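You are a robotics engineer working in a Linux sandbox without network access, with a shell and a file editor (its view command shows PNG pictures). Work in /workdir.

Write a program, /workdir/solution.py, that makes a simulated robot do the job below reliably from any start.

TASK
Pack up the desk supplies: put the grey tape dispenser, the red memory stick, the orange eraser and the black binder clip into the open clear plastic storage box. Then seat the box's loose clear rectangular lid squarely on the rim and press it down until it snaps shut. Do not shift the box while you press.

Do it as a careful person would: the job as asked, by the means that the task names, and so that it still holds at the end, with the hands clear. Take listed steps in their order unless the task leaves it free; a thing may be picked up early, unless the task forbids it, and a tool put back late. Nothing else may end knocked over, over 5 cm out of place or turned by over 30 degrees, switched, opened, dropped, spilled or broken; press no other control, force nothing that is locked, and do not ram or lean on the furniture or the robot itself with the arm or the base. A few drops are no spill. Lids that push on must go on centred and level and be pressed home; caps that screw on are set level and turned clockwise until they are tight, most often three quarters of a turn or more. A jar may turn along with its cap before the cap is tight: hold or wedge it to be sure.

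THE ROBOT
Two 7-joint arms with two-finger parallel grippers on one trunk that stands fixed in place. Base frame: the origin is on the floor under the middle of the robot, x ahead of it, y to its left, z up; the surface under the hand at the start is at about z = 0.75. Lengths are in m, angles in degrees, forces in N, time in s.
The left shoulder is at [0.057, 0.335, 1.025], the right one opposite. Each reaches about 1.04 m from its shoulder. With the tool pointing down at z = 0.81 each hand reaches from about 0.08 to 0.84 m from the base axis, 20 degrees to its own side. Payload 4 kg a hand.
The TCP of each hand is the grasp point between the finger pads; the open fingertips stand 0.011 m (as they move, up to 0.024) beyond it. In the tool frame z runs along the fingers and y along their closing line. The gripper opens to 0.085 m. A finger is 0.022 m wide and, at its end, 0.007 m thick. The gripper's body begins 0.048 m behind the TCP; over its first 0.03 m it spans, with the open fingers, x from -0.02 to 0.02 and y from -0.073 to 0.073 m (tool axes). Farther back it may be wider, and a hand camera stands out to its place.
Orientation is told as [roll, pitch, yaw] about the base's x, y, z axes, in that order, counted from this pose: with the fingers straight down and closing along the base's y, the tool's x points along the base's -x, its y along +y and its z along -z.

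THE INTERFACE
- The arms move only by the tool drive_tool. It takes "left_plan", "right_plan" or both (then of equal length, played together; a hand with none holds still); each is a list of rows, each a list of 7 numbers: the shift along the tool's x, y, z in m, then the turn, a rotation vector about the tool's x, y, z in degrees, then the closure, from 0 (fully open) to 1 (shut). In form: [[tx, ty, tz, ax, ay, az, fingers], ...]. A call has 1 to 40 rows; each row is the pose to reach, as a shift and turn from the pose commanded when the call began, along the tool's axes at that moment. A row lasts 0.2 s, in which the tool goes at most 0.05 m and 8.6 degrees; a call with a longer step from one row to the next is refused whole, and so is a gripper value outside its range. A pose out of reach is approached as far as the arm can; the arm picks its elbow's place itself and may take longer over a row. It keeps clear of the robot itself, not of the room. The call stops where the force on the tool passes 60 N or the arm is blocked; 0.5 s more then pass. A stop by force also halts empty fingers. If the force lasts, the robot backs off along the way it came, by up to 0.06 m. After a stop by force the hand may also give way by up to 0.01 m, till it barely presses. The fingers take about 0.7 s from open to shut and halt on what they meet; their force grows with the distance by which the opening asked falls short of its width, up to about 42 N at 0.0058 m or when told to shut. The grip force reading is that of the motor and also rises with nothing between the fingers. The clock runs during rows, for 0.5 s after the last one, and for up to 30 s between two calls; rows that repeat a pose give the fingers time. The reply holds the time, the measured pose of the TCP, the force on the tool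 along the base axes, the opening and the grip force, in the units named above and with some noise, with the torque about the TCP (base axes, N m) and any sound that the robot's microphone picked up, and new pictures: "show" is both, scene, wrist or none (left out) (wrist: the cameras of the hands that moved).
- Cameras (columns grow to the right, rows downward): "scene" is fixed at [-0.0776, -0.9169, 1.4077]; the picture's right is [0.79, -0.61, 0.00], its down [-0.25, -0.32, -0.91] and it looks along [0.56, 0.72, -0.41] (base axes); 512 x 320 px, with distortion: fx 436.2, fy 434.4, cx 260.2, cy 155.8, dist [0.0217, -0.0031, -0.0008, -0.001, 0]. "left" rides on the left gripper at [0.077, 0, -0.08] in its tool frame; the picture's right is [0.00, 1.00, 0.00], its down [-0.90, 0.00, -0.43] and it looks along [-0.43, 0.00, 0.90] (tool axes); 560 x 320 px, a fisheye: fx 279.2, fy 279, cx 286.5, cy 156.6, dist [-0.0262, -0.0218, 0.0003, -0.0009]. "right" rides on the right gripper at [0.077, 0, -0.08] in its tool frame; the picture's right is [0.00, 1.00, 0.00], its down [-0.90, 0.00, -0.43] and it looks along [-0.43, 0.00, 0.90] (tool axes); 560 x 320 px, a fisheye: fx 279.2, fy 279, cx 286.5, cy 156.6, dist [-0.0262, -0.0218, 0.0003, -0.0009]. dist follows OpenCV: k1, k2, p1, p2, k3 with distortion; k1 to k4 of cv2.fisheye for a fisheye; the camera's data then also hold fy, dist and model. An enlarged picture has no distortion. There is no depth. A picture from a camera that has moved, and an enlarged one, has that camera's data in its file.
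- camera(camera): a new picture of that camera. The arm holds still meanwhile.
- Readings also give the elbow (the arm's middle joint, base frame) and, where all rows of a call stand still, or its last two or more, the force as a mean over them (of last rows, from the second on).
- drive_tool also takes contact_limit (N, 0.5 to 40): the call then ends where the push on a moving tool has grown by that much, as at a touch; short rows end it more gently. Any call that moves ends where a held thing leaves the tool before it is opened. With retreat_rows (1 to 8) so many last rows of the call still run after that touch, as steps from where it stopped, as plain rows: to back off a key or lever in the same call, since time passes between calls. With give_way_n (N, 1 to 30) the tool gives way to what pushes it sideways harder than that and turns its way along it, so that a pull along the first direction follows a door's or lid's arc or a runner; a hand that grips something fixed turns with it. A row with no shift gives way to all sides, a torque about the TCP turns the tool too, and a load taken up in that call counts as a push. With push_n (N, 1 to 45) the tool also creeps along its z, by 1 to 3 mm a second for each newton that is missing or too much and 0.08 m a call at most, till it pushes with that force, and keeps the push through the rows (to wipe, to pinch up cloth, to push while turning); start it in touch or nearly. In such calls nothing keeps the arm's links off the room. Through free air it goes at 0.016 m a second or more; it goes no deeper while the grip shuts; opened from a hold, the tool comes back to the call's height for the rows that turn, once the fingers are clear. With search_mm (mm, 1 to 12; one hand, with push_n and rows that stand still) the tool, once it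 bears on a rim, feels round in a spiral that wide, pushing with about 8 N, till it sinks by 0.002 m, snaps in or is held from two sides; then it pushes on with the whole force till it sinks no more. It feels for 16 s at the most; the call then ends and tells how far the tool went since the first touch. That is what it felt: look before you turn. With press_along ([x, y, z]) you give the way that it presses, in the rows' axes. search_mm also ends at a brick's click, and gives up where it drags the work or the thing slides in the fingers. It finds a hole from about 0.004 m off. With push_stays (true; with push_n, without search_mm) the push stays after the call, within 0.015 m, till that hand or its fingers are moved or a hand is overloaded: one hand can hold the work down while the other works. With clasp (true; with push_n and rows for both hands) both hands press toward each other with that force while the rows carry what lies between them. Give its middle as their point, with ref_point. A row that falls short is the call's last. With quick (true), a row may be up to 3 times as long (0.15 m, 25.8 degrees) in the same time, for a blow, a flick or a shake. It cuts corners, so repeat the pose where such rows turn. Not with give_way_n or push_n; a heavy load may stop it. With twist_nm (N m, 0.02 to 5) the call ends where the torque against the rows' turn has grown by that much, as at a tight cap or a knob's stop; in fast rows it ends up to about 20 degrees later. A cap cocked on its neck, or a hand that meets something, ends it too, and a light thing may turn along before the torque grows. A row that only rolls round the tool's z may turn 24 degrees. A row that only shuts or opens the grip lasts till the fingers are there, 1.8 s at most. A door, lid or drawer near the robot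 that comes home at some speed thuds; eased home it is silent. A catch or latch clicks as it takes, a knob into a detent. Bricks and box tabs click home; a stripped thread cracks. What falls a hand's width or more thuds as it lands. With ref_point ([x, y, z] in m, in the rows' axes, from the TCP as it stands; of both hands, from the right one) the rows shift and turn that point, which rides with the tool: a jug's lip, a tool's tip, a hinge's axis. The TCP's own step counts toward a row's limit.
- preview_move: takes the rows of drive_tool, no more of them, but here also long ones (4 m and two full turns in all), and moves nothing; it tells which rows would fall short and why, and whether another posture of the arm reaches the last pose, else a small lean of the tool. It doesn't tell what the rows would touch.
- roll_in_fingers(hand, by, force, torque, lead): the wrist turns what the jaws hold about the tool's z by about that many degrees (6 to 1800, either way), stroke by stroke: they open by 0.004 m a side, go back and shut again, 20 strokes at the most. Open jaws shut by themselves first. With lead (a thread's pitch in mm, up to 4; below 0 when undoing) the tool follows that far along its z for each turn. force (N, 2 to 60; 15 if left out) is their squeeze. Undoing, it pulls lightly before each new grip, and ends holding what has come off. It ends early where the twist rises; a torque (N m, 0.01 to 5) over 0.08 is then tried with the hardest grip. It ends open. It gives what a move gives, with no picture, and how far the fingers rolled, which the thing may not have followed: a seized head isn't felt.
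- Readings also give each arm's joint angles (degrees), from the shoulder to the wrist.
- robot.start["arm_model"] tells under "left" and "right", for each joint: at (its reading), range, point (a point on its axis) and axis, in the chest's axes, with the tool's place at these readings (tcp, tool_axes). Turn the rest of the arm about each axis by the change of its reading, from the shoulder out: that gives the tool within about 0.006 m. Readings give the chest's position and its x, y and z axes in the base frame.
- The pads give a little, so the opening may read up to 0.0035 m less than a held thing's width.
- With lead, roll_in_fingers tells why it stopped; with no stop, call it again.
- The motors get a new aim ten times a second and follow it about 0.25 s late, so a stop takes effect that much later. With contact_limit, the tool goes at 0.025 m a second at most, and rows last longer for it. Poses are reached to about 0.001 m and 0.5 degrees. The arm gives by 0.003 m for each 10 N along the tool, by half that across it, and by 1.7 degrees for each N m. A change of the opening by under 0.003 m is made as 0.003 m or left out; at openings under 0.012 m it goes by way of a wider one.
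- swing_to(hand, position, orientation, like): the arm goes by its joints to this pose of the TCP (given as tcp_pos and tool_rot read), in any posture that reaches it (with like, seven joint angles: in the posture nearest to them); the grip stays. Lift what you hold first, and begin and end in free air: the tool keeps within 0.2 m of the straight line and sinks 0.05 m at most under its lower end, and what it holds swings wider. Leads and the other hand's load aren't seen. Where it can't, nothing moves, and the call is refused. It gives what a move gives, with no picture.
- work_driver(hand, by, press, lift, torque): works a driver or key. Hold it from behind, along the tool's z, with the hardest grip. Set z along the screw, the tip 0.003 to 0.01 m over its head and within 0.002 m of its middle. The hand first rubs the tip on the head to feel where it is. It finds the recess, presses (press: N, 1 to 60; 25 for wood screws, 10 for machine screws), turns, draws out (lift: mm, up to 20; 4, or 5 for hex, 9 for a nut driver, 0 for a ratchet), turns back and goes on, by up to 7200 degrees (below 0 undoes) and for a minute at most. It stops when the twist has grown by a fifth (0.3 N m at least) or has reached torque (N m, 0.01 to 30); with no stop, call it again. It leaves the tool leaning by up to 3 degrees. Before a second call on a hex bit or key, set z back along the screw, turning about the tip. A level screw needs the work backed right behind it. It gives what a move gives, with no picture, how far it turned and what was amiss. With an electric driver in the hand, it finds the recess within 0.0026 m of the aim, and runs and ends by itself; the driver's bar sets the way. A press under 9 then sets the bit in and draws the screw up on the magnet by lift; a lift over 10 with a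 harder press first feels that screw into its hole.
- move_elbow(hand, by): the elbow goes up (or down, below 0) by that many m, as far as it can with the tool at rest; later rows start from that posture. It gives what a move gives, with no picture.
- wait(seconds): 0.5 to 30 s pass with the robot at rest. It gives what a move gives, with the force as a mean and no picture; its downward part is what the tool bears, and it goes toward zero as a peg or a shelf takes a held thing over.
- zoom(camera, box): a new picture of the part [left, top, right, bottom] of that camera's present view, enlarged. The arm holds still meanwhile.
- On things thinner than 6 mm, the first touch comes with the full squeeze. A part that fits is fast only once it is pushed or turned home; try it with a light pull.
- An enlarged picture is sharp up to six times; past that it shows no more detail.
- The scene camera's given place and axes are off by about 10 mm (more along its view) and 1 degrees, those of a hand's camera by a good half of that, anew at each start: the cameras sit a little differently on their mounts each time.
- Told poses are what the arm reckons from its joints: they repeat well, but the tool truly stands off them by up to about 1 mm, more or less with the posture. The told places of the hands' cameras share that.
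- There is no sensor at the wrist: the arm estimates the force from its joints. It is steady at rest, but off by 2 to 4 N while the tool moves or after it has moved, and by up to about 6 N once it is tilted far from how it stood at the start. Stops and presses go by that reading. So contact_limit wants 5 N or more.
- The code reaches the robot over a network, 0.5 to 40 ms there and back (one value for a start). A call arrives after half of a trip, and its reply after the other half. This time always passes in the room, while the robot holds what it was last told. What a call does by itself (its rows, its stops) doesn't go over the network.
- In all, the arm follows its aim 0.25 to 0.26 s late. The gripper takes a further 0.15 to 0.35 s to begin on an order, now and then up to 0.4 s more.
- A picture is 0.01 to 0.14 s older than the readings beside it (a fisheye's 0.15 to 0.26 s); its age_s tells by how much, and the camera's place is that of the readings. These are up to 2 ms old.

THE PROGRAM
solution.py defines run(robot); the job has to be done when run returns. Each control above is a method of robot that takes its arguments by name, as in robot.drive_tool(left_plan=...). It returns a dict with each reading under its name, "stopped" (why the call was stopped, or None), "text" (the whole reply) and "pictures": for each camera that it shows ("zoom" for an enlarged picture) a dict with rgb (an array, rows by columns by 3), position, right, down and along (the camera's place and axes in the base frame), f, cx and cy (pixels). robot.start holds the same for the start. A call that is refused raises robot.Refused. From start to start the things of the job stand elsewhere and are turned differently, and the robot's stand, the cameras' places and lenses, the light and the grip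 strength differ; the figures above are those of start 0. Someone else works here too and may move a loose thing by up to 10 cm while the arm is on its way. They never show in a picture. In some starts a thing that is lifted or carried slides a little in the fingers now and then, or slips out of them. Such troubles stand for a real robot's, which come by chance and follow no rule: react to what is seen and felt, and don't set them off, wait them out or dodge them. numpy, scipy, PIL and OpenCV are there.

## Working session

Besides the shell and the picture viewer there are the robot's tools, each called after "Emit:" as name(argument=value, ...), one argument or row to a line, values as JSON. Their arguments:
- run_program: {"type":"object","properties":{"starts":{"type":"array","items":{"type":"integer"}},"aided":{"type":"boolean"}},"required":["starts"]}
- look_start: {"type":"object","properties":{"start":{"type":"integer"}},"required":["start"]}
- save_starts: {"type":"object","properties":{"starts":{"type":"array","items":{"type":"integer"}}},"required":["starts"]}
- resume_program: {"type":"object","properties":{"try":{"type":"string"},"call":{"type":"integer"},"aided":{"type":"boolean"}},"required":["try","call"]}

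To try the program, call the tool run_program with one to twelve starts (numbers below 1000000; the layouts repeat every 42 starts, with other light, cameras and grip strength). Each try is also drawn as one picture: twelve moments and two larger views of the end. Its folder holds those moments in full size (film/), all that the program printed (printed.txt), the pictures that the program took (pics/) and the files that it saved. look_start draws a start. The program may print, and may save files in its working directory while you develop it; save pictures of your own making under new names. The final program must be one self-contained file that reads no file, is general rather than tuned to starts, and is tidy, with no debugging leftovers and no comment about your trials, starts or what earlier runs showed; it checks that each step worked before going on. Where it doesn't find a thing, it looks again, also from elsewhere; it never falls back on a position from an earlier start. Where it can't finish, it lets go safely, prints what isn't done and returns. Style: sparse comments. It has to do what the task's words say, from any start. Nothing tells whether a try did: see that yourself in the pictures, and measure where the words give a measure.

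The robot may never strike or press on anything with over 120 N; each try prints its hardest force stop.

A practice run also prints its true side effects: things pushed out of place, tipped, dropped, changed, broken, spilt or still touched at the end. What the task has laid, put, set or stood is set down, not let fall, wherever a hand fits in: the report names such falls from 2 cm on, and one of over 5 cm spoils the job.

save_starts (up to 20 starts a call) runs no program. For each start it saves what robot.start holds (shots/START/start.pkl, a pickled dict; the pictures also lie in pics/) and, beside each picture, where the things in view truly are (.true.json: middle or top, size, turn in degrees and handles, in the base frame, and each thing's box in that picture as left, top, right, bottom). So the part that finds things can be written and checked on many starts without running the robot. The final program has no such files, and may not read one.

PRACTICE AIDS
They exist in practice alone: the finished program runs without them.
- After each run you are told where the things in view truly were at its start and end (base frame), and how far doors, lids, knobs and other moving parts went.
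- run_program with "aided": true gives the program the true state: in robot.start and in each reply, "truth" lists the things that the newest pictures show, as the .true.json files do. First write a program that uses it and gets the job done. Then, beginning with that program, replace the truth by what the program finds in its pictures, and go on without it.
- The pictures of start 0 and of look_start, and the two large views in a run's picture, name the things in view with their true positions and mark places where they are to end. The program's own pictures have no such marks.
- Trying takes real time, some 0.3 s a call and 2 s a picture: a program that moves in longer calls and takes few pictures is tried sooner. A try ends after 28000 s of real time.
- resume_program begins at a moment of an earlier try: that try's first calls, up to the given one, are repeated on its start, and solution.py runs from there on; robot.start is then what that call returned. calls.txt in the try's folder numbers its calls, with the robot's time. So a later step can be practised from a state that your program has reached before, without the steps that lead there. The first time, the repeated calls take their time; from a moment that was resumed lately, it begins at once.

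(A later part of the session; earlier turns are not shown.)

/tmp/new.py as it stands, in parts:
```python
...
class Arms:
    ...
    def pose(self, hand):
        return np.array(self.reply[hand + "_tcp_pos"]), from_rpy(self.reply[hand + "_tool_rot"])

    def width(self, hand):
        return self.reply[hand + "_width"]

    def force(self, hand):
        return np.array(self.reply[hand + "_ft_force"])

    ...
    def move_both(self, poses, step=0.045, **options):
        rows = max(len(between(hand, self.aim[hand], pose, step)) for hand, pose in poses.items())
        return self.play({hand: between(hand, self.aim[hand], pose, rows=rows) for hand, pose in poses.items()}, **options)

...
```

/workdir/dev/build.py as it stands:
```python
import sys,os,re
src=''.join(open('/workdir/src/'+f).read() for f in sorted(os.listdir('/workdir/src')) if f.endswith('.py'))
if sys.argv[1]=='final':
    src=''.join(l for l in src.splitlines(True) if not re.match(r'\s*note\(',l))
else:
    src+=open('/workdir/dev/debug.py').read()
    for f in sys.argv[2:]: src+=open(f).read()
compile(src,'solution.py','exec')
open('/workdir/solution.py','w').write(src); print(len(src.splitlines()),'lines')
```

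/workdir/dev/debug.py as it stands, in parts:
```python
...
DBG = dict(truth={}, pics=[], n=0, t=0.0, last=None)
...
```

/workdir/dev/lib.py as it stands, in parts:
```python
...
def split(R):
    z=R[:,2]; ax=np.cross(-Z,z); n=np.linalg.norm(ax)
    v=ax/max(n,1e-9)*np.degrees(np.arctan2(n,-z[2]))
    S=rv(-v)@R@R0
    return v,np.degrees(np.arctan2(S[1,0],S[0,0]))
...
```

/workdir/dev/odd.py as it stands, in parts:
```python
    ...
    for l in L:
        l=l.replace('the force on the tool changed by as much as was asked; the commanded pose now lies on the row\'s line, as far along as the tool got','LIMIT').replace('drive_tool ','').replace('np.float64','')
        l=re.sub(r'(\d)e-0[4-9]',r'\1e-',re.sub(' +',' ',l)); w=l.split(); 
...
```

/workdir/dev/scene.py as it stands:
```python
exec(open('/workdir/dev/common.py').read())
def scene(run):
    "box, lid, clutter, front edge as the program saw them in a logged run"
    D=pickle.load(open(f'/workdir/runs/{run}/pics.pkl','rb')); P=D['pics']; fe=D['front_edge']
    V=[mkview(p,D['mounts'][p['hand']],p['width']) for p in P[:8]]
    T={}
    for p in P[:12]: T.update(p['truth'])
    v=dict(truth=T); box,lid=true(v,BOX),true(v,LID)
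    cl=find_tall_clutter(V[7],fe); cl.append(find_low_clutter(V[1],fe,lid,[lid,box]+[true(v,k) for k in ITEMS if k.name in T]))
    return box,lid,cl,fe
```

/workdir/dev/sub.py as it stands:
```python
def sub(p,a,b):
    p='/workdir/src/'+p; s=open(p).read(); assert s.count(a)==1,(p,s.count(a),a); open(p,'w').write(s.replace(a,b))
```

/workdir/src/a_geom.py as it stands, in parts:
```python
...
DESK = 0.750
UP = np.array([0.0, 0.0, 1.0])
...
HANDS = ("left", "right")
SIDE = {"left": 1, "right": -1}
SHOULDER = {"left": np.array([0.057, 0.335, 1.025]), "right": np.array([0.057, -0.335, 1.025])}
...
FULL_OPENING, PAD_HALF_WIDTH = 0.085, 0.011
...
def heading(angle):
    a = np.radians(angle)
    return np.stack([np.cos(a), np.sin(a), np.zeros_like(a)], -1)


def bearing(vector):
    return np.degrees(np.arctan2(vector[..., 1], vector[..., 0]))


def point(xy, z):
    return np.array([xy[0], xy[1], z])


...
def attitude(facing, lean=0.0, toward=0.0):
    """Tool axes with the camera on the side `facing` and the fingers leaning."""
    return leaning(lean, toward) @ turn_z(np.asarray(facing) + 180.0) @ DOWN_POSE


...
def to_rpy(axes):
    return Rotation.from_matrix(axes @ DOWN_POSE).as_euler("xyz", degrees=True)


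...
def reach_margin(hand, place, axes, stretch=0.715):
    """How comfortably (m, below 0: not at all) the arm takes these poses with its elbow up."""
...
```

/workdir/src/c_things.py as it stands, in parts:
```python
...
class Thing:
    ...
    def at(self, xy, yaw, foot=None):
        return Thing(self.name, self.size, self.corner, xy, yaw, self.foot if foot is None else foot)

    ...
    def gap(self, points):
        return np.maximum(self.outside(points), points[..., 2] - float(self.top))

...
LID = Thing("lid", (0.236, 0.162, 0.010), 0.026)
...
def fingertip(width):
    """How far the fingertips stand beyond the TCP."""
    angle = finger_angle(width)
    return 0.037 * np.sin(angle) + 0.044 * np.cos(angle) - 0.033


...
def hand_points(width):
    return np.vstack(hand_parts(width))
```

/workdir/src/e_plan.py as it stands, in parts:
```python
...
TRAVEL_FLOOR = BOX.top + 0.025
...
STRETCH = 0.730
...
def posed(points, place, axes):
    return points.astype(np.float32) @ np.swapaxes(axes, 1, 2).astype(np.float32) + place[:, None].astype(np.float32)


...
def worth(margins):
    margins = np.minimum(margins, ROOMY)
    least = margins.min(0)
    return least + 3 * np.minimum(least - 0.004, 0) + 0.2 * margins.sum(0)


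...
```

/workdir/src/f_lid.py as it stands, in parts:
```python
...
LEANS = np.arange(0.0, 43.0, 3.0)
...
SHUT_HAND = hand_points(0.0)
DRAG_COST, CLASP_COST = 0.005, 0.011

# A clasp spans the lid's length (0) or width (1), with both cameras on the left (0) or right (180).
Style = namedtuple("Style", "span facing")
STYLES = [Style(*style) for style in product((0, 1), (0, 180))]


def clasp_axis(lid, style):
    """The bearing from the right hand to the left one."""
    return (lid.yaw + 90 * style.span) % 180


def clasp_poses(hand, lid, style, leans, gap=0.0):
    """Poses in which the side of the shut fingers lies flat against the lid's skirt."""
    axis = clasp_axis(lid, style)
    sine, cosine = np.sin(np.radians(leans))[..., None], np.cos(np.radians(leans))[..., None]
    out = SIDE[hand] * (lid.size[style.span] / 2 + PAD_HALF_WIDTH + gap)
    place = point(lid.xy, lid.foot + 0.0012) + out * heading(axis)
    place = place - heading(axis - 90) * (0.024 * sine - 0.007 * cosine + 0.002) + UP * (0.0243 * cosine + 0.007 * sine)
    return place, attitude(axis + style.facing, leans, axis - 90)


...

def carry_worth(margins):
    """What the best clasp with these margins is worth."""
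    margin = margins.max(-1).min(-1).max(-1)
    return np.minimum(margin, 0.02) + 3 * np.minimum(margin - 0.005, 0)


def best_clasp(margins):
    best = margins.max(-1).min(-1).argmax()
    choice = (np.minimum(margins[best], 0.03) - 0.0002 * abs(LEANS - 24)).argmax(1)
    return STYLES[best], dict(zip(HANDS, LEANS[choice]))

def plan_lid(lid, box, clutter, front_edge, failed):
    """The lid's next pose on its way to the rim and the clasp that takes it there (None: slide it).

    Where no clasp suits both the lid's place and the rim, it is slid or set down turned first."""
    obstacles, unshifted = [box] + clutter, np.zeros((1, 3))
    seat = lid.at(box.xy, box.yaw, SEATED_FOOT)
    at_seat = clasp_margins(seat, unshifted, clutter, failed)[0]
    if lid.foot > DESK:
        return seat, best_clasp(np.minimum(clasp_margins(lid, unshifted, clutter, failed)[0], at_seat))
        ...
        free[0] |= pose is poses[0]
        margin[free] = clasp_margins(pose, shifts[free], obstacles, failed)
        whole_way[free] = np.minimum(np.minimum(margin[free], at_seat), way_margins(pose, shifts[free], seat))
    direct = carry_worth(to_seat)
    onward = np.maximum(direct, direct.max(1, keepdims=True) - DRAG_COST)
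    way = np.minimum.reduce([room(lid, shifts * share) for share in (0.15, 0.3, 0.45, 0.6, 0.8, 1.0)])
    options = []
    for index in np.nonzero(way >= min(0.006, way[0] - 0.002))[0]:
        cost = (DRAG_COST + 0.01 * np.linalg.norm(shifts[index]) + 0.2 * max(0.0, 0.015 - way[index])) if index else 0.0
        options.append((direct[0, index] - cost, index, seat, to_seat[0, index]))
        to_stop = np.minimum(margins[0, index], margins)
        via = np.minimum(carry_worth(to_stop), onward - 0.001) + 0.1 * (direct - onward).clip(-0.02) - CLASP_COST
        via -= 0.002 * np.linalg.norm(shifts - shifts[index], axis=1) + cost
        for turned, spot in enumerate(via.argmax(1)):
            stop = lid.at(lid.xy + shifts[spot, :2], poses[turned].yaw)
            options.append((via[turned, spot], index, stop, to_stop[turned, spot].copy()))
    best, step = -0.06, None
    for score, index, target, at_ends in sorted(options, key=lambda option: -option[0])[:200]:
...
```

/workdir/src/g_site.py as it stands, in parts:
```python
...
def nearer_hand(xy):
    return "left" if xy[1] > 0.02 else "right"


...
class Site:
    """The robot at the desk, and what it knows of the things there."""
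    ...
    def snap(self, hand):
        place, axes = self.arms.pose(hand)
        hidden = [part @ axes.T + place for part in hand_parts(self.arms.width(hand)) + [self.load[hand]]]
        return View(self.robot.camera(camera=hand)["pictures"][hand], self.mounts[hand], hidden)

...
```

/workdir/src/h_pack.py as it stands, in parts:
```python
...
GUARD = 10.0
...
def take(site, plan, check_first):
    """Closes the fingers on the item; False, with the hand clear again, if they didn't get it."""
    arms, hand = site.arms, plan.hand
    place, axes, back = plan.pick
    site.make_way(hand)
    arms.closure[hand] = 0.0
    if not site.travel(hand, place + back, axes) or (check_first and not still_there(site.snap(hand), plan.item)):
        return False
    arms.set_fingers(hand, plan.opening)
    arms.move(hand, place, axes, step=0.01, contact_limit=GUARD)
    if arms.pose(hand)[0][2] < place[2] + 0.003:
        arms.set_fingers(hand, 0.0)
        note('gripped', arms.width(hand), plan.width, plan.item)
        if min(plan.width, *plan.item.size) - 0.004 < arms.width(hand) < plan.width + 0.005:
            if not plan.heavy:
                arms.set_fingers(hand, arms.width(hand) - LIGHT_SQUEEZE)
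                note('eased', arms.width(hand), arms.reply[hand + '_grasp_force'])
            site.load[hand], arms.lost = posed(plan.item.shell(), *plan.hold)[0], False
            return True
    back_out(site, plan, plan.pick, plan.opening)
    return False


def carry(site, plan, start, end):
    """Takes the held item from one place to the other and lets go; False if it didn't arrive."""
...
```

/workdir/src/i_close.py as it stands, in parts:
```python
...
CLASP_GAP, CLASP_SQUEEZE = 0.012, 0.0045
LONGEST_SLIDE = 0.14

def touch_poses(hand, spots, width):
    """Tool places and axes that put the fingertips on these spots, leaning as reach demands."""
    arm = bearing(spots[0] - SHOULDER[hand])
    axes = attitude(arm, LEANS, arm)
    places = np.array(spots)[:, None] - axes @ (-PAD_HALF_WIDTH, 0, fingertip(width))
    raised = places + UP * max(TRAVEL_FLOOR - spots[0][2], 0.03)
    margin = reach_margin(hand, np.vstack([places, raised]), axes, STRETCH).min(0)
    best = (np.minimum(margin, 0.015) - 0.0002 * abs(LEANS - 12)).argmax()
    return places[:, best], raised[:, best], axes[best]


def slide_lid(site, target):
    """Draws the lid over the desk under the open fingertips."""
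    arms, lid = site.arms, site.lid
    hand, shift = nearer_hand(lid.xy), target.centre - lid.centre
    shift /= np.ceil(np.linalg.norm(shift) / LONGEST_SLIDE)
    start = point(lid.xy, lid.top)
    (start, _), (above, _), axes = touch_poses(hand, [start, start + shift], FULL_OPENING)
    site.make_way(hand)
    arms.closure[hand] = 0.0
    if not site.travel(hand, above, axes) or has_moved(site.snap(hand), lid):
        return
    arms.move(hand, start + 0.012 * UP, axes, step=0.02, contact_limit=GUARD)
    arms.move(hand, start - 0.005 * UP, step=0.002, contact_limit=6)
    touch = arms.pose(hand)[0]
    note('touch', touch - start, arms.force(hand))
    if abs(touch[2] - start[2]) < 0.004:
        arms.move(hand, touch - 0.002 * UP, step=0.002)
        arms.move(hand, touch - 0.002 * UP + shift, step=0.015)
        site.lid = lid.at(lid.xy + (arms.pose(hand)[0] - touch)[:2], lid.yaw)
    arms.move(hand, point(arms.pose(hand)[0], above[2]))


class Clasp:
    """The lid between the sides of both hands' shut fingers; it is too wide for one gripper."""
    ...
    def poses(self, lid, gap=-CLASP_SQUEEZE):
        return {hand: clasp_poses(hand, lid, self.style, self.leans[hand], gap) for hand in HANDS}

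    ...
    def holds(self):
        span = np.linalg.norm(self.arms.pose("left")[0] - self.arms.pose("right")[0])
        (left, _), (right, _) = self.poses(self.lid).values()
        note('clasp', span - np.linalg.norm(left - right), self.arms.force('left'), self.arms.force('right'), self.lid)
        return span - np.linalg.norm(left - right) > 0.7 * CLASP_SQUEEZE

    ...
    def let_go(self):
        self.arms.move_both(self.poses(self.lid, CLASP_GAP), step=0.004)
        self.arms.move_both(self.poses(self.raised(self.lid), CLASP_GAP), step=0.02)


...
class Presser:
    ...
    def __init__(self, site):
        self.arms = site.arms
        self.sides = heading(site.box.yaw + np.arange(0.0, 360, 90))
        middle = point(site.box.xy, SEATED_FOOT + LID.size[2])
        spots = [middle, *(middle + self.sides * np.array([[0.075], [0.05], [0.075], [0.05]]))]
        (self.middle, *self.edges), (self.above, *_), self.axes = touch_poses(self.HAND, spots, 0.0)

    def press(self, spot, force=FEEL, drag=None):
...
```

View /workdir/viz/p.png

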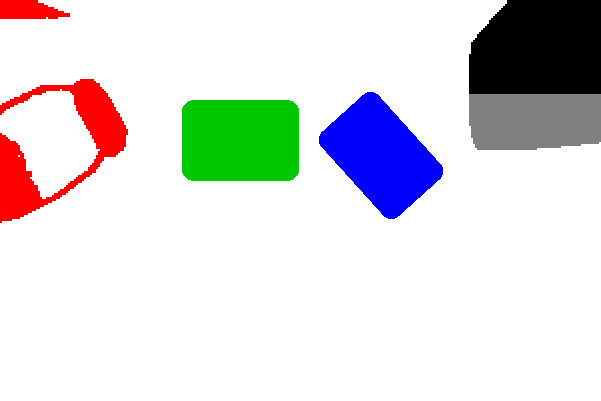

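```bash
cd /workdir; PYTHONPATH=dev python - <<'E'
from sub import sub
sub('f_lid.py','''# A clasp spans the lid's length (0) or width (1), with both cameras on the left (0) or right (180).
Style = namedtuple("Style", "span facing")
STYLES = [Style(*style) for style in product((0, 1), (0, 180))]
''','''# A clasp spans the lid's length, width or a diagonal, with both cameras on the left (0) or right (180).
Style = namedtuple("Style", "span facing")
CORNER_MIDDLE = LID.size[:2] / 2 - LID.corner
STYLES = [Style(*style) for style in product((0, 90, bearing(CORNER_MIDDLE), -bearing(CORNER_MIDDLE)), (0, 180))]
''')
sub('f_lid.py','''(lid.yaw + 90 * style.span) % 180''','''(lid.yaw + style.span) % 180''')
sub('f_lid.py','''    out = SIDE[hand] * (lid.size[style.span] / 2 + PAD_HALF_WIDTH + gap)
''','''    out = SIDE[hand] * (abs(heading(style.span)[:2]) @ CORNER_MIDDLE + lid.corner + PAD_HALF_WIDTH + gap)
''')
sub('f_lid.py','''DRAG_COST, CLASP_COST = 0.005, 0.011
''','''DRAG_COST, CLASP_COST, DIAGONAL_COST = 0.005, 0.011, 0.0
''')
sub('f_lid.py','''def carry_worth(margins):
    """What the best clasp with these margins is worth."""
    margin = margins.max(-1).min(-1).max(-1)
    return np.minimum(margin, 0.02) + 3 * np.minimum(margin - 0.005, 0)


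def best_clasp(margins):
    best = margins.max(-1).min(-1).argmax()
''','''def style_worths(margins):
    margin = margins.max(-1).min(-1)
    costs = [DIAGONAL_COST * (style.span % 90 > 0) for style in STYLES]
    return np.minimum(margin, 0.02 + 0.01 * margin) + 3 * np.minimum(margin - 0.005, 0) - costs


def carry_worth(margins):
    return style_worths(margins).max(-1)


def best_clasp(margins):
    best = style_worths(margins).argmax()
''')
# sliding with regard to the hand's room
s=open('/workdir/src/i_close.py').read()
a=s.index('def touch_poses'); b=s.index('def slide_lid')
open('/workdir/src/i_close.py','w').write(s[:a]+s[b:])
sub('f_lid.py','''def plan_lid(''','''Touch = namedtuple("Touch", "margin hand places above axes")


def best_touch(hand, spots, width, obstacles):
    """Tool places that put the fingertips on these spots, with the hand leaning as reach and room demand."""
    leans, swerves = (v.ravel() for v in np.meshgrid(LEANS, np.arange(-30.0, 31.0, 15.0)))
    toward = bearing(spots[0] - SHOULDER[hand]) + swerves
    axes = attitude(toward, leans, toward)
    places = spots[:, None] - axes @ (-PAD_HALF_WIDTH, 0, fingertip(width))
    raised = places + UP * max(TRAVEL_FLOOR - spots[0, 2], 0.03)
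    margin = reach_margin(hand, np.vstack([places, raised]), axes, STRETCH).min(0)
    hopeful = margin > -0.015
    points = posed(hand_points(width), np.zeros((hopeful.sum(), 3)), axes[hopeful]) + places[:, hopeful, None]
    for thing in obstacles:
        margin[hopeful] = np.minimum(margin[hopeful], thing.gap(points).min((0, 2)) - 0.008)
    best = (np.minimum(margin, 0.015) - 0.0002 * abs(leans - 12) - 0.0001 * abs(swerves)).argmax()
    return Touch(margin[best], hand, places[:, best], raised[0, best], axes[best])


def best_slide(lid, shift, obstacles):
    start = point(lid.xy, lid.top)
    spots = np.linspace(start, start + shift, int(np.linalg.norm(shift) / 0.03) + 2)
    touches = [best_touch(hand, spots, FULL_OPENING, obstacles) for hand in HANDS]
    return max(touches, key=lambda touch: min(touch.margin, 0.012) + 0.01 * SIDE[touch.hand] * lid.xy[1])


def plan_lid(''')
sub('f_lid.py','''        cost = (DRAG_COST + 0.01 * np.linalg.norm(shifts[index]) + 0.2 * max(0.0, 0.015 - way[index])) if index else 0.0
''','''        cost = 0.0
        if index:
            cost = DRAG_COST + 0.01 * np.linalg.norm(shifts[index]) + 0.2 * max(0.0, 0.015 - way[index])
            cost += 6 * max(0.0, 0.002 - best_slide(lid, shifts[index], obstacles).margin)
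''')
sub('i_close.py','''    hand, shift = nearer_hand(lid.xy), target.centre - lid.centre
    shift /= np.ceil(np.linalg.norm(shift) / LONGEST_SLIDE)
    start = point(lid.xy, lid.top)
    (start, _), (above, _), axes = touch_poses(hand, [start, start + shift], FULL_OPENING)
''','''    shift = target.centre - lid.centre
    shift /= np.ceil(np.linalg.norm(shift) / LONGEST_SLIDE)
    _, hand, (start, *_), above, axes = best_slide(lid, shift, [site.box] + site.clutter)
    note('slide', hand, best_slide(lid, shift, [site.box] + site.clutter).margin, to_rpy(axes))
''')
sub('i_close.py','''        spots = [middle, *(middle + self.sides * np.array([[0.075], [0.05], [0.075], [0.05]]))]
        (self.middle, *self.edges), (self.above, *_), self.axes = touch_poses(self.HAND, spots, 0.0)
''','''        spots = np.vstack([middle, middle + self.sides * np.array([[0.075], [0.05], [0.075], [0.05]])])
        _, _, (self.middle, *self.edges), self.above, self.axes = best_touch(self.HAND, spots, 0.0, site.clutter)
''')
sub('h_pack.py','''        note('gripped', arms.width(hand), plan.width, plan.item)
''','''        note('gripped', arms.width(hand), plan.width, plan.item)
        note('in hand', plan.item.name, site.snap(hand) and 0, *plan.item.xy, plan.item.yaw, plan.item.foot)
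''')
E
cat > dev/t41.py <<'E'
exec(open('/workdir/dev/scene.py').read())
best=[0]
def note(*a,**k):
    if a[0]=='lid plan': best[0]=a[1]
def rehearse(box,lid,cl,fe):
    txt=f'{box.xy} {box.yaw%180:4.0f}:'; t0=time.time()
    for k in range(7):
        st=plan_lid(lid,box,cl,fe,[])
        if st is None: txt+=f' NONE'; break
        txt+=f' [{best[0]*1e3:.0f}]'
        if st[1] is None:
            sh=st[0].centre-lid.centre; sh/=np.ceil(np.linalg.norm(sh)/LONGEST_SLIDE); t=best_slide(lid,sh,[box]+cl); lid=lid.at(lid.xy+sh[:2],lid.yaw)
            txt+=f'drag{t.hand[0]}{t.margin*1e3:.0f}{lid.xy.round(2)}'
        else:
            lid=st[0]; txt+=f'{"seat" if lid.foot>0.8 else lid.xy.round(2)} y{lid.yaw%180:.0f} s{st[1][0][0]:.0f}{"F" if st[1][0][1] else ""} {st[1][1]["left"]:.0f}/{st[1][1]["right"]:.0f}'
        if lid.foot>0.8: break
    return txt+f' {time.time()-t0:.0f}s'
if len(sys.argv)>2: DIAGONAL_COST=float(sys.argv[2])
for r in sorted(sum((glob.glob(f'/workdir/runs/{p}*') for p in sys.argv[1].split(',')),[])):
    r=r.split('/')[-1]; print(r[-2:],rehearse(*scene(r)),flush=True)
E
cat > /tmp/t.py <<'E'
exec(open('/workdir/dev/scene.py').read())
box,lid,cl,fe=scene('042_start32'); print(lid.xy)
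t=best_slide(lid,np.array([0,-0.112,0]),[box]+cl); print(t.margin,t.hand,to_rpy(t.axes))
t=best_slide(lid,np.array([0,-0.112,0]),[]); print(t.margin,t.hand,to_rpy(t.axes))
lid=lid.at((0.87,0.112),90); sp=np.linspace(point(lid.xy,lid.top),point((0.868,0),lid.top),5)
t=best_touch('left',sp,0.085,[]); print(t.margin,to_rpy(t.axes),[box.gap(posed(hand_points(0.085),p[None],t.axes[None])).min().round(3) for p in t.places])
E
export OMP_NUM_THREADS=1; python /tmp/t.py; python dev/t41.py 042 0.012
```

```text
[0.87 0.22]
0.017686465819684236 left [-1.27222187e-14  3.00000000e+01  1.71948845e+02]
0.022251379994942866 left [-1.27222187e-14  3.00000000e+01  1.71948845e+02]
0.01847745692109136 [  0.          36.         164.66142933] [np.float32(0.024), np.float32(0.014), np.float32(-0.004), np.float32(-0.009), np.float32(-0.005)]
30 [ 0.669 -0.179]    5: [8][0.67 0.15] y150 s0F 24/33 [20]seat y5 s90 12/21 7s
32 [ 0.676 -0.025]   81: [13]dragl14[0.77 0.27] [14]dragl40[0.67 0.32] [20]seat y81 s0 15/30 6s
41 [ 0.84  -0.111]   42: [-6]dragl17[0.78 0.18] [-4][0.63 0.2 ] y105 s0 9/27 [8]seat y42 s31F 36/24 8s
```

```bash
cd /workdir; python dev/build.py dev
```

```text
1690 lines
```

Emit:
run_program(
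  starts=[41,32,72,92,103,99],
  aided=true,
)

```text
start 41: the program ran to its end; ended at 467 s after 209 calls; force stops 0; side effects: none; picture: runs/043_start41/film.png
truly, at the start (base frame, m): tape dispenser middle [0.664, -0.358, 0.786], turned 172.0 degrees; storage box middle [0.84, -0.111, 0.801], turned -138.0 degrees; memory stick middle [0.677, 0.106, 0.755], turned 163.0 degrees; eraser middle [0.614, -0.102, 0.756], turned 112.0 degrees; binder clip middle [0.718, 0.213, 0.758], turned 105.0 degrees
truly, at the end (base frame, m): tape dispenser middle [0.8, -0.097, 0.79], turned -138.0 degrees; storage box middle [0.842, -0.107, 0.801], turned -138.0 degrees; memory stick middle [0.92, -0.067, 0.759], turned 128.0 degrees; eraser middle [0.872, -0.122, 0.76], turned 137.0 degrees; binder clip middle [0.841, -0.154, 0.762], turned 52.0 degrees
truly, parts that move: stapler arm turns from -22 (shut) to 0 (open) degrees: -22 at the start, -22 to -22 on the way, -22 at the end; clip box lid turns from 0 (shut) to 150 (open) degrees: -0 at the start, -0 to -0 on the way, -0 at the end; clear report folder cover flap turns from 0 (shut) to 180 (open) degrees: -0 at the start, -0 to -0 on the way, -0 at the end
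The box is packed and shut.
calls 209 pics 48 cpu 32

start 32: the program ran to its end; ended at 436 s after 205 calls; force stops 0; side effects: none; picture: runs/043_start32/film.png
truly, at the start (base frame, m): tape dispenser middle [0.729, -0.435, 0.786], turned 35.0 degrees; storage box middle [0.676, -0.025, 0.801], turned 81.0 degrees; memory stick middle [0.579, 0.19, 0.755], turned -171.0 degrees; eraser middle [0.591, -0.219, 0.756], turned -27.0 degrees; binder clip middle [0.584, 0.27, 0.758], turned 114.0 degrees
truly, at the end (base frame, m): tape dispenser middle [0.636, -0.042, 0.79], turned 82.0 degrees; storage box middle [0.676, -0.025, 0.801], turned 81.0 degrees; memory stick middle [0.714, 0.033, 0.759], turned -101.0 degrees; eraser middle [0.714, -0.061, 0.76], turned 77.0 degrees; binder clip middle [0.71, -0.005, 0.77], turned 8.0 degrees
truly, parts that move: stapler arm turns from -22 (shut) to 0 (open) degrees: -22 at the start, -22 to -22 on the way, -22 at the end; clip box lid turns from 0 (shut) to 150 (open) degrees: -0 at the start, -0 to -0 on the way, -0 at the end; clear report folder cover flap turns from 0 (shut) to 180 (open) degrees: -0 at the start, -0 to -0 on the way, -0 at the end; display book cover flap turns from 0 (shut) to 180 (open) degrees: -0 at the start, -0 to -0 on the way, -0 at the end
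The box is packed and shut.
calls 205 pics 50 cpu 27

start 72: the program ran to its end; ended at 505 s after 230 calls; force stops 0; side effects: none; picture: runs/043_start72/film.png
truly, at the start (base frame, m): tape dispenser middle [0.676, -0.45, 0.786], turned 118.0 degrees; storage box middle [0.669, -0.179, 0.801], turned 5.0 degrees; memory stick middle [0.615, 0.058, 0.755], turned -177.0 degrees; eraser middle [0.512, -0.415, 0.756], turned 114.0 degrees; binder clip middle [0.594, 0.227, 0.758], turned -99.0 degrees
truly, at the end (base frame, m): tape dispenser middle [0.648, -0.219, 0.79], turned -175.0 degrees; storage box middle [0.669, -0.18, 0.801], turned 5.0 degrees; memory stick middle [0.741, -0.148, 0.759], turned -68.0 degrees; eraser middle [0.644, -0.152, 0.76], turned -85.0 degrees; binder clip middle [0.703, -0.14, 0.762], turned -165.0 degrees; box lid middle [0.669, -0.179, 0.851], turned 5.0 degrees
truly, parts that move: stapler arm turns from -22 (shut) to 0 (open) degrees: -22 at the start, -22 to -22 on the way, -22 at the end; clip box lid turns from 0 (shut) to 150 (open) degrees: -0 at the start, -0 to -0 on the way, -0 at the end; clear report folder cover flap turns from 0 (shut) to 180 (open) degrees: -0 at the start, -0 to -0 on the way, -0 at the end; display book cover flap turns from 0 (shut) to 180 (open) degrees: -0 at the start, -0 to -0 on the way, -0 at the end; left cable flap turns from 0 (shut) to 100 (open) degrees: -0 at the start, -0 to -0 on the way, -0 at the end
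The box is packed and shut.
calls 230 pics 58 cpu 31

start 92: the program ran to its end; ended at 727 s after 316 calls; force stops 0; side effects: none; picture: runs/043_start92/film.png
truly, at the start (base frame, m): tape dispenser middle [0.542, -0.356, 0.786], turned -161.0 degrees; storage box middle [0.833, -0.086, 0.801], turned 86.0 degrees; memory stick middle [0.539, 0.275, 0.755], turned -128.0 degrees; eraser middle [0.651, -0.04, 0.756], turned -168.0 degrees; binder clip middle [0.558, 0.179, 0.758], turned -3.0 degrees
truly, at the end (base frame, m): tape dispenser middle [0.858, -0.112, 0.79], turned 86.0 degrees; storage box middle [0.829, -0.086, 0.801], turned 86.0 degrees; memory stick middle [0.814, -0.002, 0.759], turned 146.0 degrees; eraser middle [0.795, -0.09, 0.76], turned 177.0 degrees; binder clip middle [0.799, -0.037, 0.762], turned 80.0 degrees
truly, parts that move: stapler arm turns from -22 (shut) to 0 (open) degrees: -22 at the start, -22 to -22 on the way, -22 at the end; clip box lid turns from 0 (shut) to 150 (open) degrees: -0 at the start, -0 to -0 on the way, -0 at the end; clear report folder cover flap turns from 0 (shut) to 180 (open) degrees: -0 at the start, -0 to -0 on the way, -0 at the end; left cable flap turns from 0 (shut) to 100 (open) degrees: -0 at the start, -0 to -0 on the way, -0 at the end
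Stopped: the lid did not snap shut
Not done: close the box
calls 316 pics 81 cpu 71

start 103: the program ran to its end; ended at 426 s after 184 calls; force stops 0; side effects: none; picture: runs/043_start103/film.png
truly, at the start (base frame, m): tape dispenser middle [0.701, -0.395, 0.786], turned 19.0 degrees; storage box middle [0.801, -0.068, 0.801], turned 130.0 degrees; memory stick middle [0.559, 0.313, 0.755], turned -133.0 degrees; eraser middle [0.505, -0.062, 0.756], turned 41.0 degrees; binder clip middle [0.559, 0.436, 0.758], turned -44.0 degrees
truly, at the end (base frame, m): tape dispenser middle [0.756, -0.075, 0.79], turned 130.0 degrees; storage box middle [0.799, -0.068, 0.801], turned 130.0 degrees; memory stick middle [0.823, -0.048, 0.759], turned 12.0 degrees; eraser middle [0.871, -0.109, 0.76], turned 43.0 degrees; binder clip middle [0.857, -0.094, 0.769], turned 106.0 degrees
truly, parts that move: stapler arm turns from -22 (shut) to 0 (open) degrees: -22 at the start, -22 to -22 on the way, -22 at the end; clip box lid turns from 0 (shut) to 150 (open) degrees: -0 at the start, -0 to -0 on the way, -0 at the end; clear report folder cover flap turns from 0 (shut) to 180 (open) degrees: -0 at the start, -0 to -0 on the way, -0 at the end; display book cover flap turns from 0 (shut) to 180 (open) degrees: -0 at the start, -0 to -0 on the way, -0 at the end; left cable flap turns from 0 (shut) to 100 (open) degrees: -0 at the start, -0 to -0 on the way, -0 at the end
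The box is packed and shut.
calls 184 pics 49 cpu 31

start 99: the program ran to its end; ended at 515 s after 229 calls; force stops 0; side effects: none; picture: runs/043_start99/film.png
truly, at the start (base frame, m): tape dispenser middle [0.602, -0.472, 0.786], turned 145.0 degrees; storage box middle [0.84, -0.139, 0.801], turned -112.0 degrees; memory stick middle [0.599, 0.226, 0.755], turned 178.0 degrees; eraser middle [0.61, -0.23, 0.756], turned -55.0 degrees; binder clip middle [0.648, 0.378, 0.758], turned 2.0 degrees
truly, at the end (base frame, m): tape dispenser middle [0.795, -0.148, 0.79], turned -111.0 degrees; storage box middle [0.84, -0.136, 0.801], turned -111.0 degrees; memory stick middle [0.889, -0.095, 0.759], turned 170.0 degrees; eraser middle [0.866, -0.152, 0.76], turned 159.0 degrees; binder clip middle [0.857, -0.189, 0.762], turned 59.0 degrees
truly, parts that move: stapler arm turns from -22 (shut) to 0 (open) degrees: -22 at the start, -22 to -22 on the way, -22 at the end; clip box lid turns from 0 (shut) to 150 (open) degrees: -0 at the start, -0 to -0 on the way, -0 at the end; clear report folder cover flap turns from 0 (shut) to 180 (open) degrees: -0 at the start, -0 to -0 on the way, -0 at the end; display book cover flap turns from 0 (shut) to 180 (open) degrees: -0 at the start, -0 to -0 on the way, -0 at the end; left cable flap turns from 0 (shut) to 100 (open) degrees: -0 at the start, -0 to -0 on the way, -0 at the end
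The box is packed and shut.
calls 229 pics 52 cpu 33
```

```bash
cd /workdir; for s in 41 32 72 103 99; do echo == $s; awk '/lid plan/{p=1} p' runs/043_start$s/log.txt | grep -E "lid plan|slide |outline.*lid|clasp|TRUE (box lid|stor)|square|SAYS.*(thud|reach|left the)|FINAL" | sed 's/np.float64//g; s/  */ /g; s/tilt //' | awk '/clasp/{if(c++%5)next} {print}' | cut -c1-125; done; echo == 92;  awk '/lid plan/{p=1} p' runs/043_start92/log.txt | sed 's/np.float64//g; s/  */ /g' | cut -c1-150 | head -30
```

```text
== 41
#133 t278 lid plan 0.0064 ([0.622 0.15] 89.85 0.7500 None)
#133 t278 slide left 0.0157 [0 27 -176]
#139 t291 TRUE box lid [0.747, 0.16, 0.755] -90 0 [0.75, 0.76]
#146 t308 outline left <lid 0.748,0.161,90 err 0.8,1.6,0.0> 0.8364
#146 t308 lid plan 0.0083 ([0.672 0.2] 90.02 0.7500 None)
#146 t308 slide left 0.0451 [0 12 166]
#152 t320 TRUE box lid [0.672, 0.198, 0.755] -90 0 [0.75, 0.76]
#159 t336 outline left <lid 0.672,0.200,90 err 1.1,0.7,0.2> 0.8182
#159 t336 lid plan 0.0131 ([0.84 -0.111] 42.04 0.8460 ((30.87 180) {'left': (33.0), 'right': (30.0)}))
#164 t354 clasp 0.0087 [-5.5 3.2 3.7] [3.7 -6.4 -1.9] <lid 0.672,0.200,90 err 0.1,0.7,-0.8>
#165 t354 TRUE box lid [0.672, 0.199, 0.886] -89 0 [0.881, 0.892]
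#166 t357 TRUE box lid [0.841, -0.112, 0.886] -137 1 [0.879, 0.893]
#167 t363 TRUE box lid [0.841, -0.112, 0.863] -137 1 [0.857, 0.87]
#168 t365 TRUE box lid [0.842, -0.112, 0.857] -137 0 [0.852, 0.862]
#187 t413 square up [5.15 5.05 2.45 1.85] [0.073 1.41 0]
#191 t418 TRUE storage box [0.841, -0.107, 0.801] -138 0 [0.75, 0.852]
#191 t418 TRUE box lid [0.842, -0.109, 0.854] -137 2 [0.845, 0.863]
#192 t421 TRUE box lid [0.841, -0.107, 0.851] -138 0 [0.846, 0.856]
#204 t455 square up [-0.849 -0.549 -0.749 -0.349] [0 0 0]
#999 t0 FINAL box lid [0.842, -0.107, 0.851] -137.0 0 [0.846, 0.856]
#999 t0 FINAL storage box [0.842, -0.107, 0.801] -138.0 0 [0.75, 0.852]
== 32
#129 t263 lid plan 0.0132 ([0.668 0.25] 90.16 0.7500 None)
#129 t263 slide left 0.0194 [-1.27e-14 27 157]
#135 t274 TRUE box lid [0.77, 0.233, 0.755] -90 0 [0.75, 0.76]
#142 t290 outline left <lid 0.772,0.235,90 err 1.6,2.0,-0.1> 0.8545
#142 t290 lid plan 0.0142 ([0.668 0.25] 89.92 0.7500 None)
#142 t290 slide left 0.0413 [0 12 172]
#148 t302 TRUE box lid [0.668, 0.249, 0.755] -90 0 [0.75, 0.76]
#155 t317 outline left <lid 0.668,0.250,90 err -0.0,1.2,-0.1> 0.8545
#155 t317 lid plan 0.0203 ([0.677 -0.0261] 81.36 0.8460 ((-30.87 0) {'left': (24.0), 'right': (36.0)}))
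#160 t333 clasp 0.0099 [2.1 6.6 -1.6] [-6 -6.5 3.3] <lid 0.668,0.250,90 err -1.0,-0.8,-0.1>
#161 t333 TRUE box lid [0.67, 0.251, 0.885] -91 1 [0.879, 0.892]
#162 t336 TRUE box lid [0.68, -0.026, 0.886] -100 0 [0.88, 0.892]
#163 t341 TRUE box lid [0.68, -0.026, 0.862] -100 0 [0.856, 0.868]
#164 t342 TRUE box lid [0.68, -0.026, 0.854] -100 3 [0.844, 0.864]
#183 t386 square up [2.24 4.24 2.14 -0.364] [-0.989 0.15 0]
#187 t392 TRUE box lid [0.676, -0.026, 0.853] -100 2 [0.845, 0.862]
#200 t425 square up [0.036 0.036 -0.064 -0.164] [0 0 0]
#999 t0 FINAL box lid [0.676, -0.026, 0.851] -100.0 0 [0.846, 0.856]
#999 t0 FINAL storage box [0.676, -0.025, 0.801] 81.0 0 [0.75, 0.852]
== 72
#163 t331 lid plan 0.0079 ([0.695 0.2] 134.9 0.7500 ((0 180) {'left': (18.0), 'right': (33.0)}))
#168 t351 clasp 0.0092 [0.2 6.1 -0.6] [-1 -5.1 1.1] <lid 0.821,0.170,90 err -0.3,0.4,-0.1>
#169 t351 TRUE box lid [0.821, 0.17, 0.885] -90 0 [0.879, 0.891]
#170 t354 TRUE box lid [0.696, 0.198, 0.885] -45 1 [0.878, 0.892]
#171 t359 TRUE box lid [0.695, 0.198, 0.767] -45 1 [0.759, 0.775]
#172 t365 TRUE box lid [0.695, 0.198, 0.755] -45 0 [0.75, 0.76]
#180 t382 outline left <lid 0.695,0.199,135 err 0.3,0.5,0.3> 0.8909
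#180 t382 lid plan 0.0202 ([0.669 -0.18] 4.809 0.8460 ((-30.87 180) {'left': (12.0), 'right': (27.0)}))
#185 t400 clasp 0.0114 [-0.1 7.7 -1.4] [1.5 -6.9 1] <lid 0.695,0.199,135 err -0.7,2.5,0.3>
#186 t400 TRUE box lid [0.696, 0.198, 0.886] -45 0 [0.88, 0.891]
#187 t403 TRUE box lid [0.67, -0.181, 0.887] 4 0 [0.881, 0.892]
#188 t410 TRUE box lid [0.67, -0.18, 0.863] 4 0 [0.857, 0.869]
#189 t411 TRUE box lid [0.67, -0.18, 0.857] 4 0 [0.852, 0.862]
#208 t455 square up [2.94 5.54 5.64 2.94] [-1.08 0.913 0]
#212 t460 TRUE box lid [0.669, -0.179, 0.851] 5 0 [0.846, 0.856]
#225 t494 square up [-0.264 -0.164 -0.164 -0.164] [0 0 0]
#999 t0 FINAL box lid [0.669, -0.179, 0.851] 5.0 0 [0.846, 0.856]
#999 t0 FINAL storage box [0.669, -0.18, 0.801] 5.0 0 [0.75, 0.852]
== 103
#133 t292 lid plan 0.0020 ([0.728 0.225] 90.1 0.7500 None)
#133 t292 slide left 0.0286 [0 18 171]
#139 t304 TRUE box lid [0.729, 0.224, 0.755] -90 0 [0.75, 0.76]
#146 t321 outline left <lid 0.729,0.225,90 err -0.4,1.2,0.3> 0.8455
#146 t321 lid plan 0.0057 ([0.603 0.2] 120.3 0.7500 ((0 0) {'left': (3.0), 'right': (27.0)}))
#151 t340 clasp 0.0088 [-0.8 4.1 -0.4] [0.7 -5.3 1.7] <lid 0.729,0.225,90 err -0.4,0.2,0.3>
#152 t340 TRUE box lid [0.729, 0.225, 0.885] -90 0 [0.879, 0.891]
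#153 t343 TRUE box lid [0.604, 0.199, 0.885] -60 1 [0.879, 0.891]
#154 t347 TRUE box lid [0.604, 0.199, 0.766] -60 1 [0.76, 0.773]
#155 t353 TRUE box lid [0.604, 0.199, 0.755] -60 0 [0.75, 0.76]
#163 t372 outline left <lid 0.603,0.201,121 err -0.3,1.4,0.5> 0.8273
#163 t372 lid plan 0.0202 ([0.799 -0.0681] 129.9 0.8460 ((90 0) {'left': (42.0), 'right': (9.0)}))
#168 t390 clasp 0.0086 [3.9 3.8 0.4] [-5.3 -4 3] <lid 0.603,0.201,121 err -1.3,-0.6,0.5>
#169 t390 TRUE box lid [0.604, 0.202, 0.886] -59 1 [0.879, 0.892]
#170 t392 TRUE box lid [0.802, -0.067, 0.886] -49 1 [0.878, 0.893]
#171 t398 TRUE box lid [0.801, -0.067, 0.863] -49 1 [0.856, 0.871]
#172 t400 TRUE box lid [0.802, -0.066, 0.856] -49 2 [0.847, 0.864]
#173 t402 TRUE box lid [0.799, -0.068, 0.851] -50 0 [0.846, 0.856]
#999 t0 FINAL box lid [0.799, -0.068, 0.851] -50.0 0 [0.846, 0.856]
#999 t0 FINAL storage box [0.799, -0.068, 0.801] 130.0 0 [0.75, 0.852]
== 99
#149 t314 lid plan 0.0027 ([0.826 0.175] 89.99 0.7500 None)
#149 t314 slide left 0.0206 [0 27 169]
#155 t326 TRUE box lid [0.826, 0.174, 0.755] -90 0 [0.75, 0.76]
#162 t342 outline left <lid 0.826,0.175,90 err 0.1,0.7,-0.1> 0.8455
#162 t342 lid plan 0.0081 ([0.751 0.125] 224.9 0.7500 ((0 0) {'left': (27.0), 'right': (39.0)}))
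#167 t361 clasp 0.0094 [-1.5 2.9 0.5] [0.3 -2.2 -0.5] <lid 0.826,0.175,90 err 0.1,-0.3,-0.1>
#168 t361 TRUE box lid [0.826, 0.175, 0.885] -90 0 [0.879, 0.891]
#169 t363 TRUE box lid [0.75, 0.127, 0.884] -135 2 [0.876, 0.893]
#170 t369 TRUE box lid [0.751, 0.127, 0.766] -135 2 [0.757, 0.775]
#171 t374 TRUE box lid [0.751, 0.127, 0.755] -135 0 [0.75, 0.761]
#179 t393 outline left <lid 0.751,0.127,45 err 0.8,1.6,-0.3> 0.9091
#179 t393 lid plan 0.0203 ([0.839 -0.138] 68.68 0.8460 ((0 0) {'left': (42.0), 'right': (24.0)}))
#184 t408 TRUE box lid [0.752, 0.128, 0.756] -135 0 [0.75, 0.762]
#184 t410 clasp 0.0088 [3.5 4 -0.1] [-3 -4 1.3] <lid 0.751,0.127,45 err -1.2,-1.4,-0.3>
#185 t410 TRUE box lid [0.752, 0.128, 0.886] -134 1 [0.88, 0.892]
#186 t413 TRUE box lid [0.841, -0.137, 0.886] -111 0 [0.88, 0.891]
#187 t418 TRUE box lid [0.841, -0.137, 0.863] -110 0 [0.857, 0.869]
#188 t419 TRUE box lid [0.842, -0.137, 0.857] -111 2 [0.848, 0.866]
#189 t421 TRUE box lid [0.841, -0.138, 0.854] -111 2 [0.847, 0.862]
#207 t465 square up [3.14 4.54 2.24 -0.063] [-0.932 0.364 0]
#211 t470 TRUE box lid [0.84, -0.137, 0.854] -111 2 [0.845, 0.863]
#212 t472 TRUE box lid [0.838, -0.137, 0.851] -111 0 [0.846, 0.856]
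#224 t503 square up [0.037 -0.063 0.037 0.037] [0 0 0]
#999 t0 FINAL box lid [0.84, -0.136, 0.851] -111.0 0 [0.846, 0.856]
#999 t0 FINAL storage box [0.84, -0.136, 0.801] -111.0 0 [0.75, 0.852]
== 92
#129 t268 lid plan 0.0141 ([0.72 0.175] 89.96 0.7500 None)
#129 t268 slide left 0.0279 [0 18 172]
#131 t272 moved? <lid 0.821,0.220,90 err 1.3,-0.3,-0.1> 0.7818 0.7727 0.0019
#133 t279 touch [0.000481 0.000994 -0.000626] [-0.6 1.3 3.6]
#135 t280 TRUE box lid [0.722, 0.174, 0.755] -90 tilt 0 [0.75, 0.76]
#139 t290 outline right <storag 0.831,-0.085,87 err 1.9,0.9,0.5> 0.7736
#142 t296 outline left <lid 0.721,0.175,90 err 0.2,0.7,0.1> 0.8727
#142 t296 lid plan 0.0202 ([0.831 -0.0851] 86.55 0.8460 ((-30.87 0) {'left': (42.0), 'right': (24.0)}))
#145 t306 moved? <lid 0.721,0.177,90 err -0.4,3.4,-0.1> 0.3727 0.3818 0.0031
#147 t312 TRUE box lid [0.724, 0.176, 0.755] -91 tilt 0 [0.75, 0.76]
#147 t314 clasp 0.0045 [2.7 3 2.8] [-3.5 -2.2 -0.4] <lid 0.721,0.175,90 err -2.8,-1.3,1.1>
#148 t317 clasp -0.0002 [1.3 1.9 -2] [0.6 1.3 -1.3] <lid 0.721,0.175,90 err -2.8,-2.3,1.1>
#148 t317 clasp -0.0002 [1.3 1.9 -2] [0.6 1.3 -1.3] <lid 0.721,0.175,90 err -2.8,-2.3,1.1>
#153 t325 outline right <storag 0.830,-0.085,87 err 1.4,0.5,0.6> 0.7830
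#156 t331 outline left <lid 0.724,0.178,89 err 0.3,1.0,0.4> 0.8636
#156 t331 lid plan 0.0176 ([0.83 -0.0855] 86.58 0.8460 ((-30.87 0) {'left': (42.0), 'right': (24.0)}))
#159 t341 moved? <lid 0.723,0.180,89 err -0.6,2.9,0.2> 0.3727 0.3818 0.0025
#161 t347 TRUE box lid [0.727, 0.179, 0.755] -91 tilt 0 [0.75, 0.76]
#161 t349 clasp 0.0055 [1.5 2.4 2.7] [-2.7 -1.5 -1.9] <lid 0.724,0.178,89 err -2.7,-1.0,0.4>
#162 t352 clasp 0.0001 [0.4 1.3 -1.2] [0.8 1.4 -4.1] <lid 0.724,0.178,89 err -2.7,-2.0,0.4>
#162 t352 clasp 0.0001 [0.4 1.3 -1.2] [0.8 1.4 -4.1] <lid 0.724,0.178,89 err -2.7,-2.0,0.4>
#167 t360 outline right <storag 0.830,-0.086,87 err 0.9,0.5,0.6> 0.7736
#170 t366 outline left <lid 0.727,0.180,89 err 0.3,0.5,-0.1> 0.8636
#170 t366 lid plan 0.0151 ([0.72 0.175] 88.91 0.7500 None)
#170 t366 slide left 0.0618 [0 12 167]
#172 t371 moved? <lid 0.728,0.180,89 err 0.7,0.1,-0.1> 0.8273 0.8273 0.0006
#174 t379 SAYS drive_tool stopped in row 9 (left hand): the force on the tool changed by as much as was asked; the commanded pose now lies on the row'
#174 t379 touch [0.000178 0.000312 -0.000516] [-0.7 1.4 -0.1]
#176 t380 TRUE box lid [0.721, 0.174, 0.755] -91 tilt 0 [0.75, 0.76]
#180 t389 outline right <storag 0.831,-0.086,87 err 1.7,0.1,0.5> 0.8019
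```

```bash
cd /workdir; awk '/lid plan/{p=1} p' runs/043_start92/log.txt | grep -E "lid plan|clasp" | sed 's/np.float64//g; s/  */ /g' | cut -c1-120 | tail -n +9 | head -24; cat > dev/x_diag.py <<'E'

def _run(robot):
    site = Site(robot); arms = site.arms
    arms.closure = {h: 1.0 for h in HANDS}
    def lid_now():
        site.snap('left'); t = DBG['truth']['box lid']; return LID.at(t['centre'], t['yaw'])
    for leans in ((42, 24), (36, 24), (30, 24), (39, 24), (24, 42), (24, 36)):
        site.lid = lid = lid_now()
        c = Clasp(site, STYLES[6], dict(zip(HANDS, map(float, leans))))
        arms.move_both(c.poses(c.raised(lid), CLASP_GAP), step=0.02)
        arms.move_both(c.poses(lid, CLASP_GAP), step=0.01, rest=1, contact_limit=GUARD)
        note('down', leans, *[(arms.pose(h)[0] - c.poses(lid, CLASP_GAP)[h][0]) * 1000 for h in HANDS], arms.force('left'), arms.force('right'))
        arms.move_both(c.poses(lid), step=0.003, rest=1)
        note('shut', leans, *[(arms.pose(h)[0] - c.poses(lid)[h][0]) * 1000 for h in HANDS])
        c.holds(); site.snap('left'); site.snap('right')
        c.carry(lid.at(lid.xy, lid.yaw, DESK + 0.008), 0.004)
        c.carry(lid, 0.004)
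        c.let_go()
    DBG['site'] = site
E
python dev/build.py dev dev/x_diag.py
```

```text
#162 t352 clasp 0.0001 [0.4 1.3 -1.2] [0.8 1.4 -4.1] <lid 0.724,0.178,89 err -2.7,-2.0,0.4>
#170 t366 lid plan 0.0151 ([0.72 0.175] 88.91 0.7500 None)
#183 t396 lid plan 0.0202 ([0.831 -0.0859] 86.5 0.8460 ((-30.87 0) {'left': (42.0), 'right': (24.0)}))
#188 t414 clasp 0.0051 [1.3 3.2 2.6] [-3.5 -1.5 0.6] <lid 0.722,0.175,89 err -2.5,-0.8,-0.1>
#189 t416 clasp -0.0000 [0.2 0.1 -0.7] [0.7 1.1 -1.5] <lid 0.722,0.175,89 err -2.5,-1.8,0.9>
#189 t416 clasp -0.0000 [0.2 0.1 -0.7] [0.7 1.1 -1.5] <lid 0.722,0.175,89 err -2.5,-1.8,0.9>
#197 t431 lid plan 0.0183 ([0.83 -0.0827] 86.77 0.8460 ((-30.87 0) {'left': (42.0), 'right': (24.0)}))
#202 t449 clasp 0.0051 [1.3 2.9 1.7] [-3.1 -3.8 0.1] <lid 0.724,0.179,89 err -1.7,-0.4,0.5>
#203 t452 clasp 0.0000 [1.5 1.6 -0.3] [1.2 2.8 -3] <lid 0.724,0.179,89 err -2.7,-1.4,0.5>
#203 t452 clasp 0.0000 [1.5 1.6 -0.3] [1.2 2.8 -3] <lid 0.724,0.179,89 err -2.7,-1.4,0.5>
#211 t467 lid plan 0.0151 ([0.72 0.175] 88.04 0.7500 None)
#224 t496 lid plan 0.0202 ([0.831 -0.0842] 86.67 0.8460 ((-30.87 0) {'left': (42.0), 'right': (24.0)}))
#229 t514 clasp 0.0050 [-0.4 3.2 2.8] [-4.4 -0.8 -0.2] <lid 0.722,0.175,88 err -1.2,0.1,0.0>
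#230 t517 clasp -0.0004 [0 0 -1.5] [-1.1 0.7 -3.4] <lid 0.722,0.175,88 err -2.2,-0.9,1.0>
#230 t517 clasp -0.0004 [0 0 -1.5] [-1.1 0.7 -3.4] <lid 0.722,0.175,88 err -2.2,-0.9,1.0>
#238 t532 lid plan 0.0152 ([0.72 0.175] 87.54 0.7500 None)
#251 t562 lid plan 0.0176 ([0.831 -0.0845] 87 0.8460 ((-30.87 0) {'left': (42.0), 'right': (24.0)}))
#256 t580 clasp 0.0040 [1.4 3.7 3.3] [-4 -0.9 0.2] <lid 0.722,0.175,88 err -1.8,0.4,0.5>
#257 t583 clasp -0.0006 [0.8 0.5 -0.3] [-0.1 2.7 -3.6] <lid 0.722,0.175,88 err -2.8,-0.6,0.5>
#257 t583 clasp -0.0006 [0.8 0.5 -0.3] [-0.1 2.7 -3.6] <lid 0.722,0.175,88 err -2.8,-0.6,0.5>
#265 t598 lid plan 0.0149 ([0.695 0.175] 86.34 0.7500 None)
#278 t628 lid plan 0.0202 ([0.831 -0.0846] 86.64 0.8460 ((-30.87 0) {'left': (42.0), 'right': (24.0)}))
#283 t646 clasp 0.0044 [1.2 3.1 3.3] [-3.7 -0.9 -2.2] <lid 0.697,0.176,87 err -1.4,0.3,1.1>
#284 t649 clasp 0.0004 [0.7 -0.7 -1] [-1.1 1.4 -3] <lid 0.697,0.176,87 err -2.4,-0.7,0.1>
1709 lines
```

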